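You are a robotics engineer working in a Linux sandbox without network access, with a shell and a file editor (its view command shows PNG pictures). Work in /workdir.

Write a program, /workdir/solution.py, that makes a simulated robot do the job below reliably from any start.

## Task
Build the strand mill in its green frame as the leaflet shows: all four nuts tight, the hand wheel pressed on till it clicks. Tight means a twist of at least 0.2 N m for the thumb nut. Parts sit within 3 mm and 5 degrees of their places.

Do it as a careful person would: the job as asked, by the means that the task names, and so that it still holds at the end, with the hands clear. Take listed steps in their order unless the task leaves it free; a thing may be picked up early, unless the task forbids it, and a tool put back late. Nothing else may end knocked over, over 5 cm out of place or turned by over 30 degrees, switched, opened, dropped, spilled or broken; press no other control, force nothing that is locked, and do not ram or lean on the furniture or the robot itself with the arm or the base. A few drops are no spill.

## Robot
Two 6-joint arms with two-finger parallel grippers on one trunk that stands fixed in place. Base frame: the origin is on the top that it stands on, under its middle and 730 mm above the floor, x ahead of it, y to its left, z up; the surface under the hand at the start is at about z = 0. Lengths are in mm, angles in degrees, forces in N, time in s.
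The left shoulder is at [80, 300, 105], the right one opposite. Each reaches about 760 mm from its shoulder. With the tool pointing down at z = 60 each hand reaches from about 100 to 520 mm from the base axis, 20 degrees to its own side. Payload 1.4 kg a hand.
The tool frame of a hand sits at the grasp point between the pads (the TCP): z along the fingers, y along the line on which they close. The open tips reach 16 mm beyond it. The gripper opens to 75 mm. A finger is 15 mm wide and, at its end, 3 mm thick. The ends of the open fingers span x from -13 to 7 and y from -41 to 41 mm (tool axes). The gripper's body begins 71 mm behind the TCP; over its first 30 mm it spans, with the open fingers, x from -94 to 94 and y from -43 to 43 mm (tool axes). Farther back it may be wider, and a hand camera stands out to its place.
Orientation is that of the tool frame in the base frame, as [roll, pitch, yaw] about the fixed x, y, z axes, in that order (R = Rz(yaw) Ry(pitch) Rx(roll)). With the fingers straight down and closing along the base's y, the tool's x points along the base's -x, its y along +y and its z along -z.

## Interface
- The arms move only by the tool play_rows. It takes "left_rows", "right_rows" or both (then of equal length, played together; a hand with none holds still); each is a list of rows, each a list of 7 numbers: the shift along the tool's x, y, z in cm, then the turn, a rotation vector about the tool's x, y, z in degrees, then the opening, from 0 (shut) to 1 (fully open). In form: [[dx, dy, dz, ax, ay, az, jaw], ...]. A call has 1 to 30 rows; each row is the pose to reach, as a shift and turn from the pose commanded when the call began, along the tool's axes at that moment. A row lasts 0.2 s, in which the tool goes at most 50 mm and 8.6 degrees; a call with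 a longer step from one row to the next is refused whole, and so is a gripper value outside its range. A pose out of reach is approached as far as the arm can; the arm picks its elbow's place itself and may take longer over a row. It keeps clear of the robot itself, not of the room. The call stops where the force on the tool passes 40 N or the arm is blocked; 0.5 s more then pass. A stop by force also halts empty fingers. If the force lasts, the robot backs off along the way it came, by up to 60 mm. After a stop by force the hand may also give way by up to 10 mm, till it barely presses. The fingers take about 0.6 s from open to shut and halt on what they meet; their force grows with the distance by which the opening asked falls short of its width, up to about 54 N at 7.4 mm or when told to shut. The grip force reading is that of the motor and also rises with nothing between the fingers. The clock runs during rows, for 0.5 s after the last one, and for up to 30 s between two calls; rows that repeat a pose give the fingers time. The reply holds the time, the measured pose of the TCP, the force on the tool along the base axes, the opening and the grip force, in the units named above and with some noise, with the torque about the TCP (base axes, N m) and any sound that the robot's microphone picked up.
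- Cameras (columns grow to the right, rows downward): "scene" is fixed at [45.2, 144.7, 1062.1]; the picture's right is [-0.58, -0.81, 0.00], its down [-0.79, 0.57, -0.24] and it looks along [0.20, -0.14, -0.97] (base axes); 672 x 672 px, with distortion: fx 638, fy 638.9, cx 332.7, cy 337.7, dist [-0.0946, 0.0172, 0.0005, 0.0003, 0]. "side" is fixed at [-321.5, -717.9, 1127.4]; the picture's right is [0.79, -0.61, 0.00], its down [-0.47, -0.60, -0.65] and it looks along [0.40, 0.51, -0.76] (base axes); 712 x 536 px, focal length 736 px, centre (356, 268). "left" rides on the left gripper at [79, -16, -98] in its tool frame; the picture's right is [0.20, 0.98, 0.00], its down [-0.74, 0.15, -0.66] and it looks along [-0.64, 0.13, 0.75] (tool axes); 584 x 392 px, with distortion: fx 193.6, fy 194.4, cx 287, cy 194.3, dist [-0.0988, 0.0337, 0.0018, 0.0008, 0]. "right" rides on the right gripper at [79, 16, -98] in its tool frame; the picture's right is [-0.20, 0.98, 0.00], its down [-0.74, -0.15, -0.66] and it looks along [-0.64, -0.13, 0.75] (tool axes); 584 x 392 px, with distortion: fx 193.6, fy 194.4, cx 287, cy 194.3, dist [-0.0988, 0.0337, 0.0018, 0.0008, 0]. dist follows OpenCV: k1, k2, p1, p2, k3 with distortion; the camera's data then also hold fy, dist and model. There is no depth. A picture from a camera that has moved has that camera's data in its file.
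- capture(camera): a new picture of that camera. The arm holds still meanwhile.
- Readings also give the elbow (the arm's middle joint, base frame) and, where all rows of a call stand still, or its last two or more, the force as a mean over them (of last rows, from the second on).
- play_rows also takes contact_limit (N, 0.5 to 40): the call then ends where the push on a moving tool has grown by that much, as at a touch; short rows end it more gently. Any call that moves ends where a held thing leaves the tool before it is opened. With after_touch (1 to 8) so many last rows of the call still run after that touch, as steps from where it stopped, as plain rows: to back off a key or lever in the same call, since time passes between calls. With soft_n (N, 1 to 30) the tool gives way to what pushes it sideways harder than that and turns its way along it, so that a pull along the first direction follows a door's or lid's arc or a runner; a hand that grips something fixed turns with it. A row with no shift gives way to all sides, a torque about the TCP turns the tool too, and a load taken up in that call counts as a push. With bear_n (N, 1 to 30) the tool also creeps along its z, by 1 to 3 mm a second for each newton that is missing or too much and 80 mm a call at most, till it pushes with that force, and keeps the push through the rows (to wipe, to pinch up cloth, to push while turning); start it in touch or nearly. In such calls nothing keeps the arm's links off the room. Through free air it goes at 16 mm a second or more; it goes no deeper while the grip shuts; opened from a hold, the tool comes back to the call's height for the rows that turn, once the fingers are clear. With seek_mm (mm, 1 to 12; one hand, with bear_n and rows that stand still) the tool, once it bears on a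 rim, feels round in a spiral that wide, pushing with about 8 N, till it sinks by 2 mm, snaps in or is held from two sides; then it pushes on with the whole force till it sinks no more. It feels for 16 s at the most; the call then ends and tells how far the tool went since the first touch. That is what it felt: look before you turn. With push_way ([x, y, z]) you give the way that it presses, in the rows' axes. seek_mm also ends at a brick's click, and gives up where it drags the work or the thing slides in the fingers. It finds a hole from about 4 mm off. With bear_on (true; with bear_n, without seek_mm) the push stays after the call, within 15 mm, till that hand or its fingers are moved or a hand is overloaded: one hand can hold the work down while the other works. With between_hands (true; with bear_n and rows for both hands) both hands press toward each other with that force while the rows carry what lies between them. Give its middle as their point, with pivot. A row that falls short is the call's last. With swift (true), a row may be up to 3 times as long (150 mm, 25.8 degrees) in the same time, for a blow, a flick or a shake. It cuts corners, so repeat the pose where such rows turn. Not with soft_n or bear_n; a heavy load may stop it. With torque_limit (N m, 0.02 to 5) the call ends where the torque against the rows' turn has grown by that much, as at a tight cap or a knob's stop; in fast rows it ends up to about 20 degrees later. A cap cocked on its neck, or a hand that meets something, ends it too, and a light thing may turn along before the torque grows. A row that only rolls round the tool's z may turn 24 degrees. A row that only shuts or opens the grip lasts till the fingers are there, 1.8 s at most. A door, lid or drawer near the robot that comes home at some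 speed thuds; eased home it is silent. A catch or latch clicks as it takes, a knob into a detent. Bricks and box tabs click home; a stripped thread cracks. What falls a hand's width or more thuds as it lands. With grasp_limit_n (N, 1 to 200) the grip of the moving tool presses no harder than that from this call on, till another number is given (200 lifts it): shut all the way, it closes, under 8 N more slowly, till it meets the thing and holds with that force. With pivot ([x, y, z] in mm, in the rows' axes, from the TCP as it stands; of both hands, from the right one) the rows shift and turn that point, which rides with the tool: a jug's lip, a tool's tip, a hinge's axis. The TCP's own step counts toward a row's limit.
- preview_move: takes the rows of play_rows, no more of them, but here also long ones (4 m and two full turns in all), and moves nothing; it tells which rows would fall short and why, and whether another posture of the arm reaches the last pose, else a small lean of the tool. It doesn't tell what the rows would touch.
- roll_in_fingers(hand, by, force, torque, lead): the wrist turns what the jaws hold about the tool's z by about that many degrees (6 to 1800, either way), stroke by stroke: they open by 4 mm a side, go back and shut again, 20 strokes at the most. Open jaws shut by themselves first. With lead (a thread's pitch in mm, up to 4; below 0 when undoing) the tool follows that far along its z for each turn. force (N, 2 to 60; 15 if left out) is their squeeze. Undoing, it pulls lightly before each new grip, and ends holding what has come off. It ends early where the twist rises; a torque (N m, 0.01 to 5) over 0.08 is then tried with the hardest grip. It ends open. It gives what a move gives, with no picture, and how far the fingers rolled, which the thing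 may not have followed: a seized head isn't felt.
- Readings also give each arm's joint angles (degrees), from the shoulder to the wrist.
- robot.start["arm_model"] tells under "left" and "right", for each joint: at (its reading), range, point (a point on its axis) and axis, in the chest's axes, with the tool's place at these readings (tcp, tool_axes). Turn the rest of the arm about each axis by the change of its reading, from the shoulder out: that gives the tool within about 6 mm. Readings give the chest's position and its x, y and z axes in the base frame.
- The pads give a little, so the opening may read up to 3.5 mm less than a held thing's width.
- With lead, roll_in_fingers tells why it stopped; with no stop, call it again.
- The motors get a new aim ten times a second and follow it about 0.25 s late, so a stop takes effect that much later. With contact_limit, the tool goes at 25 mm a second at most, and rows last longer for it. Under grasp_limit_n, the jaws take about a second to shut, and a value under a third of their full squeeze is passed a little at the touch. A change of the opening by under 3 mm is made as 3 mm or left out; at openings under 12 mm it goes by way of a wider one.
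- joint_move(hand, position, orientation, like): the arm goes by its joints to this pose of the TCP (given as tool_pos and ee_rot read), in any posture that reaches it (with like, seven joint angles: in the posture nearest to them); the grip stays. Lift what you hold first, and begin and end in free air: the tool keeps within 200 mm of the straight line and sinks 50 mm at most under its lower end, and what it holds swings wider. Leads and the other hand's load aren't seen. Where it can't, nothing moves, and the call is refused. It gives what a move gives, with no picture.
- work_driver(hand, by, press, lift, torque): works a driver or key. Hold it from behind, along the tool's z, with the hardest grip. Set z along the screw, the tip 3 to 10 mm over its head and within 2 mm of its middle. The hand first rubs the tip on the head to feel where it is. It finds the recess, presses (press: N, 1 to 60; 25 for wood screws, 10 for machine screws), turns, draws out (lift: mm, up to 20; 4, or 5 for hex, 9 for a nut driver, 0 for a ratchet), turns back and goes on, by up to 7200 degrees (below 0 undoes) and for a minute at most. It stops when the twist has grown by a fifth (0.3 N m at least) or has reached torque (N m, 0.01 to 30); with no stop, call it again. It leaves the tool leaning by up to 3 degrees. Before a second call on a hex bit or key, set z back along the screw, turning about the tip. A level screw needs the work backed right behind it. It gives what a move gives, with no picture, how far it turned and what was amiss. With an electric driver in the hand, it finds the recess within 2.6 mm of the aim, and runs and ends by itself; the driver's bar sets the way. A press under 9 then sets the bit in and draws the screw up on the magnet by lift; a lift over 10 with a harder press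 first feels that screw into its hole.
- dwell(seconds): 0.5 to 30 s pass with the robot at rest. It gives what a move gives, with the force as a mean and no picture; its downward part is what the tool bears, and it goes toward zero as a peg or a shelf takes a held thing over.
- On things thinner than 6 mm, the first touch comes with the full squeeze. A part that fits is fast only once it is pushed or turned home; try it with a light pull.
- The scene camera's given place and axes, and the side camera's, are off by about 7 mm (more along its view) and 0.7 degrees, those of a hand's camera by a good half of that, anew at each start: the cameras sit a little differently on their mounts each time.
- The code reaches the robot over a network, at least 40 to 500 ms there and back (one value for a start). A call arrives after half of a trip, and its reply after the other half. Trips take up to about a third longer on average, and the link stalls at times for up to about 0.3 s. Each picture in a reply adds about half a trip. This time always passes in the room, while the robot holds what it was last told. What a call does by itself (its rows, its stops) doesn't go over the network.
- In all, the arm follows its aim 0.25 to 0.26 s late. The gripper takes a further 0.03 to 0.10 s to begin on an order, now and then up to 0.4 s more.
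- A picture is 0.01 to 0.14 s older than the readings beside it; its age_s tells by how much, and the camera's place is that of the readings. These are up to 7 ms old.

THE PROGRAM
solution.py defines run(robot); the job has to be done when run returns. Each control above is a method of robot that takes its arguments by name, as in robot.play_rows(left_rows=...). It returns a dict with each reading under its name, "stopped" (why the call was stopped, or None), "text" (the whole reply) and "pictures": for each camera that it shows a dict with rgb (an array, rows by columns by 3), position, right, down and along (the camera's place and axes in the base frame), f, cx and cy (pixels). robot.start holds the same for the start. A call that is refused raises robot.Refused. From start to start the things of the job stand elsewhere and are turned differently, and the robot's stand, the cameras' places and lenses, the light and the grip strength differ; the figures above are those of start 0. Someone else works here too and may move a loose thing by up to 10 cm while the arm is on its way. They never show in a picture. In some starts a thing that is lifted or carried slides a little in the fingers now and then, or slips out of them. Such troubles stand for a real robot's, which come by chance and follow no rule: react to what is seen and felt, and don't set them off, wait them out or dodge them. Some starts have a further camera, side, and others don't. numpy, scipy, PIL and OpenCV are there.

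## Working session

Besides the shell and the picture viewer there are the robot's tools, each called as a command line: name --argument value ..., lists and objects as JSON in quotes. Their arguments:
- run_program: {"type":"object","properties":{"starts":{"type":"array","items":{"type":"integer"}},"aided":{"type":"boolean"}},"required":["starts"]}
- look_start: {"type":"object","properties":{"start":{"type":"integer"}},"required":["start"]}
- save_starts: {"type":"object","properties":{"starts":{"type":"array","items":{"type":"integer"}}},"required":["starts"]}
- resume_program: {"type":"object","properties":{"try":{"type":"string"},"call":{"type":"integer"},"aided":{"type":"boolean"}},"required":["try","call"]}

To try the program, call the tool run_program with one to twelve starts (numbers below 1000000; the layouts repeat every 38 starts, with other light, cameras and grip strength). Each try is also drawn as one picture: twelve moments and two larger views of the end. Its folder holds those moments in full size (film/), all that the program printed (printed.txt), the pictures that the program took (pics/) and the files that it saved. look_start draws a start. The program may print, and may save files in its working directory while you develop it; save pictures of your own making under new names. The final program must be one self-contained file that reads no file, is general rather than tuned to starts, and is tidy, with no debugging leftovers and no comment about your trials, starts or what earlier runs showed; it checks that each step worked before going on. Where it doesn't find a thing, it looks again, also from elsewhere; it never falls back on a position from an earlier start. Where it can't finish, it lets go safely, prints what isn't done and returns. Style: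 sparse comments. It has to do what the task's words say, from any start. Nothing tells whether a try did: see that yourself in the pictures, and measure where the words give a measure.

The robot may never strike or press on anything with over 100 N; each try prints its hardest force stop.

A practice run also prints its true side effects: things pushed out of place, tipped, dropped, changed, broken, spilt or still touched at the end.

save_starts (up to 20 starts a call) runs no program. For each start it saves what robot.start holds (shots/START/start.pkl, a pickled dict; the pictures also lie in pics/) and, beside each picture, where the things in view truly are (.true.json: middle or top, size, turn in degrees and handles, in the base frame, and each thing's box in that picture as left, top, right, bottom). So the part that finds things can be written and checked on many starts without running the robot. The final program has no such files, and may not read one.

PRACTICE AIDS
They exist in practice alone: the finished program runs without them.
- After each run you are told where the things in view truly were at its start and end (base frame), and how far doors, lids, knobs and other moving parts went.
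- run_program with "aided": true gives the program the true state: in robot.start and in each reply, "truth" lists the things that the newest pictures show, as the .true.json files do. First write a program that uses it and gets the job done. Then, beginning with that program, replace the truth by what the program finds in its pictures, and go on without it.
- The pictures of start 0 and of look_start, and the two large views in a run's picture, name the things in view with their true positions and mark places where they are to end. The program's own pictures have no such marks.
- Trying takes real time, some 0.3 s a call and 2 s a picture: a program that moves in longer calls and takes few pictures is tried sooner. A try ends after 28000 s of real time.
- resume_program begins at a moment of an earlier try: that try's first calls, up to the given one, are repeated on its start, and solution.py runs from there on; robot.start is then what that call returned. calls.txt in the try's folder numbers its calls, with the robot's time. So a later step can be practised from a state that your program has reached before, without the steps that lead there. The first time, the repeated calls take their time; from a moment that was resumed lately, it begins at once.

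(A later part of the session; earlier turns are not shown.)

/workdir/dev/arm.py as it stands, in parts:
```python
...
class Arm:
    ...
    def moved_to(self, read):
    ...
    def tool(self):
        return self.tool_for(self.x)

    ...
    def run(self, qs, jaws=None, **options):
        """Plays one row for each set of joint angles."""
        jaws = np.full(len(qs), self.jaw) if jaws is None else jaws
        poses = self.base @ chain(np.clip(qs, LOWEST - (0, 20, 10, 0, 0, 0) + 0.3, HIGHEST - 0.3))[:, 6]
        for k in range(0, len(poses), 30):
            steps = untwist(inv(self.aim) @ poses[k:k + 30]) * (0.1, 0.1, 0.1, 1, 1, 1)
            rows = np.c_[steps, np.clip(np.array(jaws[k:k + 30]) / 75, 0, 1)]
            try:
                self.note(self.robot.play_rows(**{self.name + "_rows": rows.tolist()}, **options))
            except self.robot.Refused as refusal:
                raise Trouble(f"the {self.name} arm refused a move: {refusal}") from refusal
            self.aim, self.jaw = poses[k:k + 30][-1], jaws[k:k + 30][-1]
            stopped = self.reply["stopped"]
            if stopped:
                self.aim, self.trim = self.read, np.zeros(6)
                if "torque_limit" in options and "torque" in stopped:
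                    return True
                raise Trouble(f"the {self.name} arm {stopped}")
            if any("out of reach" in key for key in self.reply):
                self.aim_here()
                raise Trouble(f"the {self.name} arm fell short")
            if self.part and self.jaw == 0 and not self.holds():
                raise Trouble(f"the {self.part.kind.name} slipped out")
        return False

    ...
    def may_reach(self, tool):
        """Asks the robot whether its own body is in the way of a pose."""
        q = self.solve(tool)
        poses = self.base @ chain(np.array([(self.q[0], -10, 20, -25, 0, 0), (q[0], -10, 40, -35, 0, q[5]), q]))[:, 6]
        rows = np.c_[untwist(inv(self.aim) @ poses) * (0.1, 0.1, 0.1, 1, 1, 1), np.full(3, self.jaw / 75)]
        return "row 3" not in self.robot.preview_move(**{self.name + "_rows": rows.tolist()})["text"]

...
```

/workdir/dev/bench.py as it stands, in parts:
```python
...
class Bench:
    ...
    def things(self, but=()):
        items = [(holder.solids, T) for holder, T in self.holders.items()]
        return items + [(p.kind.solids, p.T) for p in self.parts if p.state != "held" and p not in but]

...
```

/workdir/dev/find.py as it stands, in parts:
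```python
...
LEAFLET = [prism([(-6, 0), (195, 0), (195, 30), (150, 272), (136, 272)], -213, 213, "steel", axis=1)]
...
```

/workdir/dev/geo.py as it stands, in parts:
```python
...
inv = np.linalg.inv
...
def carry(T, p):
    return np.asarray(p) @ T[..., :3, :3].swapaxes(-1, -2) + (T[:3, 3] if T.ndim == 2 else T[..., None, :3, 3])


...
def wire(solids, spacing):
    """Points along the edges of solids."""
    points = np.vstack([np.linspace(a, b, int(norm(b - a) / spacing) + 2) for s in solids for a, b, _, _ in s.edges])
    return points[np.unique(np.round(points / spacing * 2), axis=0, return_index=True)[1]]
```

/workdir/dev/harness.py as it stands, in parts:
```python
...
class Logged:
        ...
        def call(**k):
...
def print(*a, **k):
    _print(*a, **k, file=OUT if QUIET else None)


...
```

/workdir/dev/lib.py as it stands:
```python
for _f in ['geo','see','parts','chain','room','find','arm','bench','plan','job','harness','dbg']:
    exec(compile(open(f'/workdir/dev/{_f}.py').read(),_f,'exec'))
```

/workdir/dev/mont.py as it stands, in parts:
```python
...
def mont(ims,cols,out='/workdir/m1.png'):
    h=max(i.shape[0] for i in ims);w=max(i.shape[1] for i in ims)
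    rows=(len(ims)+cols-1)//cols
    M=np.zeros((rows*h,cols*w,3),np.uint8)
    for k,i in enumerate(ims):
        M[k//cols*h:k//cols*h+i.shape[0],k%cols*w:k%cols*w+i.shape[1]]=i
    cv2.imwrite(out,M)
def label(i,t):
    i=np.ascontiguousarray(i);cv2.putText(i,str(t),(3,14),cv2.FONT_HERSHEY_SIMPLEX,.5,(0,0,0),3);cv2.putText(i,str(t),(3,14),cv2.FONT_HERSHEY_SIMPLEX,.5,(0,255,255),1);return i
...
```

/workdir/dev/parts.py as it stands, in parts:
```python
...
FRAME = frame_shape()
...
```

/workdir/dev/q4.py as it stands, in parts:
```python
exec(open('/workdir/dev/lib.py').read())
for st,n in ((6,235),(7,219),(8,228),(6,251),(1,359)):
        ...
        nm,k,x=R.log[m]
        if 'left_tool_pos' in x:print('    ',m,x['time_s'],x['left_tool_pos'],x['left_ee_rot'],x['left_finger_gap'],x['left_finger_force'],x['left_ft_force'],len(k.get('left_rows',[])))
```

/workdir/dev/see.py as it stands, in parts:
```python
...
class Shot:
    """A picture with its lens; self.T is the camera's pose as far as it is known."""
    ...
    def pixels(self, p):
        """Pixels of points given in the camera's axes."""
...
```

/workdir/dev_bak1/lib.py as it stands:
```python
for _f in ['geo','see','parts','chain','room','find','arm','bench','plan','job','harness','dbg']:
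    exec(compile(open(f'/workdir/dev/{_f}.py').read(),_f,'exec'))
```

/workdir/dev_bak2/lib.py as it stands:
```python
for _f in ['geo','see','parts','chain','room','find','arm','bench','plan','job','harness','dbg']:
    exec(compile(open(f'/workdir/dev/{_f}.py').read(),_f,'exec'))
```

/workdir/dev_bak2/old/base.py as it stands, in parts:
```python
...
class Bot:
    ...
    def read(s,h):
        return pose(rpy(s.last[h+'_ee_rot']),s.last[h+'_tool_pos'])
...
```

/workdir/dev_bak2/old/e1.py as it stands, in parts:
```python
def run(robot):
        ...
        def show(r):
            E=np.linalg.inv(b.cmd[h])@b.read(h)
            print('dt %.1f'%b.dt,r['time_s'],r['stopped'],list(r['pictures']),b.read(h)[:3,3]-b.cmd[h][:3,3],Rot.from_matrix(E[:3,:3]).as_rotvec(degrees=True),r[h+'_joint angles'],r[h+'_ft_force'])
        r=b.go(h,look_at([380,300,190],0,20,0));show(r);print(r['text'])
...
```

View /workdir/m1.png

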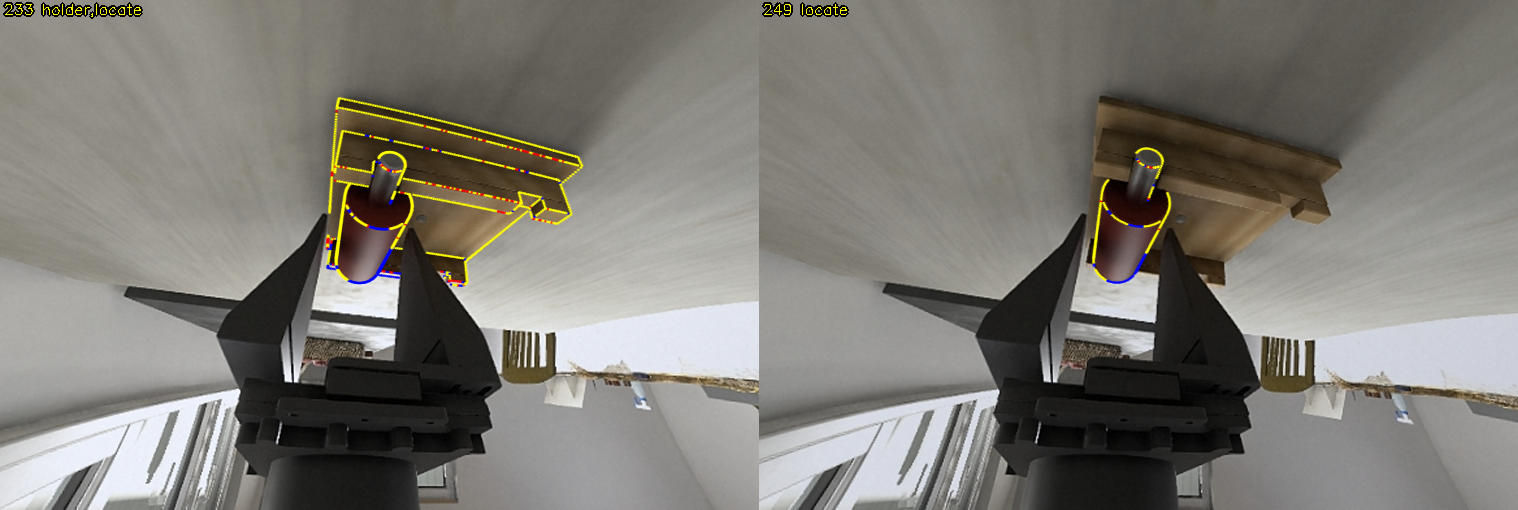

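```bash
cd /workdir/dev; awk '/^# 2[2-9][0-9]/{f=1} f' ../runs/025_start3/out.txt | cut -c1-170 | head -60; cat > tr.py <<'E'
"""tr.py run start a b : trace of calls"""
exec(open('/workdir/dev/lib.py').read())
run,st,a,b=map(int,sys.argv[1:5]);R=Run(run,st)
for m in range(a,b+1):
    nm,k,x=R.log[m];h=[q[:-5] for q in k if q.endswith('_rows')]
    if h and h[0]+'_tool_pos' in x:
        h=h[0];print(m,nm[:4],h[0],len(k[h+'_rows']),x[h+'_tool_pos'],x[h+'_ee_rot'],x[h+'_finger_gap'],x[h+'_ft_force'],np.round(x[h+'_joint angles']),(x['stopped'] or '')[:30],*[v for q,v in x.items() if 'out of reach' in q])
    else:print(m,nm,k if nm!='preview_move' else x['text'][:150].replace('\n',' '))
E
python3 tr.py 25 3 270 279
```

```text
# 231 done t=321
plan brass block [-56.92 157.83  13.  ] left upper right brass block 3 6.0
  recognise 233 [('brass', '0.67/73', '-1.0'), ('brass', '0.67/44', '-1.0'), ('brass', '0.56/18', '1.0')]
  locate brass block 0.65 a0.76 n87 s0.5 True 233 [ 0.2  -0.27  0.03] [-0.05 -0.01 -0.24  0.03 -0.01 -0.01]
forget brass block [ 45.62 214.48  13.  ] 233
# 233 done t=325
forget thumb nut [-126.59  -60.37    8.  ] 252
  spot thumb nut [  23.64 -445.72    8.  ] m7 s0.25 h0.36 274
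  spot thumb nut [  24.62 -445.37    8.  ] m5 s0.22 h0.37 274
>> !stopped 276 stopped in row 9 (right hand): the force on the tool passed its limit at 40 N (the readings are from
>> TROUBLE 276 the right arm stopped in row 9 (right hand): the force on the tool passed its limit at 40 
  spot spacer block [  27.15 -447.4    15.5 ] m13 s0.27 h0.22 278
  spot spacer block [  26.92 -447.66   15.5 ] m14 s0.28 h0.22 281
  spot spacer block [ 130.92 -551.61   15.5 ] m2 s0.14 h0.23 281
  spot spacer block [  43.81 -464.54   15.5 ] m1 s0.13 h0.28 281
  spot spacer block [  64.43 -484.79   15.5 ] m0 s0.12 h0.23 281
  spot spacer block [  27.15 -447.39   15.5 ] m14 s0.28 h0.22 284
  spot thumb nut [  25.03 -447.73    8.  ] m11 s0.34 h0.31 284
  spot spacer block [  35.34 -456.     15.5 ] m0 s0.13 h0.28 284
  spot spacer block [ -8.94 -83.8   15.5 ] m0 s0.15 h0.03 284
  spot spacer block [-48.77 -80.82  15.5 ] m0 s0.01 h0.21 287
  spot brass block [-537.26   44.6    13.  ] m2 s0.45 h0.45 289
part brass block [-537.26   44.6    13.  ] 179 -1.0 0.45 0.45 289
  spot spacer block [-49.22 -83.61  15.5 ] m0 s0.05 h0.14 291
  spot spacer block [-47.87 -92.95  15.5 ] m0 s0.07 h0.11 291
  spot spacer block [-49.22 -83.6   15.5 ] m0 s0.05 h0.13 291
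forget brass block [-537.26   44.6    13.  ] 293
  spot thumb nut [  22.75 -446.95    8.  ] m7 s0.27 h0.32 317
>> !stopped 319 stopped in row 10 (right hand): the force on the tool passed its limit at 40 N (the readings are fro
>> TROUBLE 319 the right arm stopped in row 10 (right hand): the force on the tool passed its limit at 40
  spot spacer block [  27.12 -447.49   15.5 ] m13 s0.27 h0.23 321
  spot spacer block [  27.31 -447.23   15.5 ] m13 s0.27 h0.22 324
  spot thumb nut [  24.94 -447.74    8.  ] m11 s0.36 h0.31 324
  spot spacer block [  38.1 -456.1   15.5] m3 s0.16 h0.22 324
  spot spacer block [  82.93 -500.88   15.5 ] m0 s0.11 h0.19 324
  spot spacer block [  18.06 -326.57   15.5 ] m0 s0.03 h0.07 324
  spot spacer block [  27.21 -447.27   15.5 ] m13 s0.27 h0.22 327
  spot spacer block [  37.96 -456.28   15.5 ] m3 s0.16 h0.22 327
  spot spacer block [ -8.62 -89.2   15.5 ] m0 s0.05 h0.04 327
  spot spacer block [-48.79 -80.94  15.5 ] m0 s0.01 h0.22 330
  spot spacer block [-44.79 -92.44  15.5 ] m1 s0.17 h0.05 334
  spot spacer block [-43.97 -91.26  15.5 ] m0 s0.12 h0.05 334
  spot thumb nut [  23.67 -445.46    8.  ] m7 s0.26 h0.35 360
  spot thumb nut [  23.4  -445.57    8.  ] m7 s0.26 h0.35 360
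>> !stopped 362 stopped in row 9 (right hand): the force on the tool passed its limit at 40 N (the readings are from
>> TROUBLE 362 the right arm stopped in row 9 (right hand): the force on the tool passed its limit at 40 
  spot spacer block [  27.3  -447.28   15.5 ] m13 s0.27 h0.22 364
  spot spacer block [  37.87 -456.52   15.5 ] m4 s0.16 h0.25 364
  spot spacer block [  27.1  -447.34   15.5 ] m13 s0.27 h0.22 367
  spot spacer block [  61.77 -482.34   15.5 ] m4 s0.17 h0.23 367
  spot spacer block [  38.01 -456.35   15.5 ] m3 s0.16 h0.22 367
  spot spacer block [  20.88 -315.04   15.5 ] m0 s0.01 h0.08 367
  spot spacer block [  27.05 -447.61   15.5 ] m13 s0.27 h0.23 370
  spot spacer block [ -6.22 -82.98  15.5 ] m0 s0.05 h0.07 370
  spot spacer block [-50.79 -79.76  15.5 ] m0 s0.01 h0.22 373
  spot spacer block [-36.7  -79.77  15.5 ] m0 s0.01 h0.05 377
  spot thumb nut [  23.75 -445.24    8.  ] m7 s0.26 h0.37 403
  spot thumb nut [  23.78 -445.36    8.  ] m7 s0.26 h0.36 403
>> !stopped 405 stopped in row 10 (right hand): the force on the tool passed its limit at 40 N (the readings are fro
>> TROUBLE 405 the right arm stopped in row 10 (right hand): the force on the tool passed its limit at 40
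270 capture {'camera': 'left'}
271 play l 22 [266.8, 644.6, 144.7] [178.3, 23.8, -122.8] 75.0 [2.2, 2.2, 0.8] [-58.  16.   0.  82.  58.  91.  -1.] 
272 capture {'camera': 'left'}
273 play l 25 [258.3, -49.0, 146.2] [179.4, 24.3, 118.5] 75.0 [0.0, -0.4, 0.5] [61. 16.  0. 83. 57. 90. -1.] 
274 capture {'camera': 'left'}
275 play l 22 [152.3, 475.8, 331.2] [177.1, 53.9, -121.6] 75.0 [-0.8, 0.6, 2.2] [-62. -36.   0.  91.  71.  90.  -2.] 
276 play r 15 [309.6, -422.6, 236.1] [178.3, 23.8, 161.4] 75.0 [-1.5, 0.3, -2.2] [-28.  -6.   0.  84.  78.  85.  -9.] stopped in row 9 (right hand):
277 play r 9 [147.2, -446.4, 304.4] [176.6, 43.5, 113.9] 75.0 [0.7, 0.7, -1.9] [-59. -35.   0.  91.  81.  91.   5.] 
278 capture {'camera': 'scene'}
279 play l 8 [28.1, 486.9, 321.7] [-179.9, 49.7, -80.4] 75.0 [-1.1, -0.5, -0.9] [-100.  -35.    0.   90.   75.   90.   -0.] 
```

```bash
cd /workdir/dev; head -22 ../runs/025_start3/out.txt | cut -c1-130 | grep -v "spot"; cat > v1.py <<'E'
"""v1.py run start call(checkpoint) picture : draw the job's model on a picture"""
exec(open('/workdir/dev/lib.py').read())
def model_on(R,ck,n,sc=1.0):
    j=R.job(max(c for c in R.check if c<=ck));shot=Shot(R.pic(n));cam=list(R.log[n][2]['pictures'])[0]
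    if cam=='scene':shot.T=j.overhead.T
    else:
        arm=[a for a in j.arms if a.name==cam][0];arm.moved_to(shot.T@inv(arm.listed_lens));shot.T=arm.tool@arm.lens
    im=cv2.resize(R.pic(n)['rgb'][...,::-1],None,fx=sc,fy=sc,interpolation=cv2.INTER_CUBIC).copy()
    for solids,T in [(FRAME[:1],np.eye(4))]+j.things()+[(LEAFLET,j.leaflet)]*(j.leaflet is not None):
        p=carry(inv(shot.T)@T,wire(solids,3));p=p[p[:,2]>10]
        for q in (shot.pixels(p)+.5)*sc-.5:cv2.circle(im,tuple(int(x) for x in q*16),6,(255,0,255),-1,cv2.LINE_AA,4)
    return label(im,str(n))
if __name__=='__main__':
    R=Run(*sys.argv[1:3]);mont([model_on(R,int(sys.argv[3]),int(n),1.15) for n in sys.argv[4:]],2)
E
python3 v1.py 25 3 233 278 252
```

```text
left fingers 0.74 [ 0.86 -1.33 -0.63]
right fingers 0.71 [-5.18 -3.87 -4.21]
leaflet [ 78. -86.] -7.0 1.4059250040849052
holder red [-49.93 334.87] -0.3466044420755084 0.52 0.73
holder blue [   0.01 -318.69] 0.1078614181147849 0.61 0.44
holder wood [  28.89 -184.2 ] -0.22476495246525488 0.56 0.65
part brass block [ 47.77 214.03  13.  ] -148 -1.0 0.71 0.36 3
part brass block [-55.35 156.88  13.  ] 167 -1.0 0.55 0.17 3
part brass block [ -1.43 109.31  13.  ] -24 1.0 0.51 0.18 3
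part brass block [-208.86  208.15   13.  ] 166 1.0 0.44 0.23 3
part spacer block [-213.95  -95.14   15.5 ] 73 1.0 0.96 0.53 3
part spacer block [  3.37 160.49  15.5 ] 8 1.0 0.89 0.46 3
part thumb nut [-209.28   94.07    8.  ] 1 1.0 1.03 0.51 3
part thumb nut [-304.32   29.      8.  ] -1 1.0 1.03 0.53 3
```

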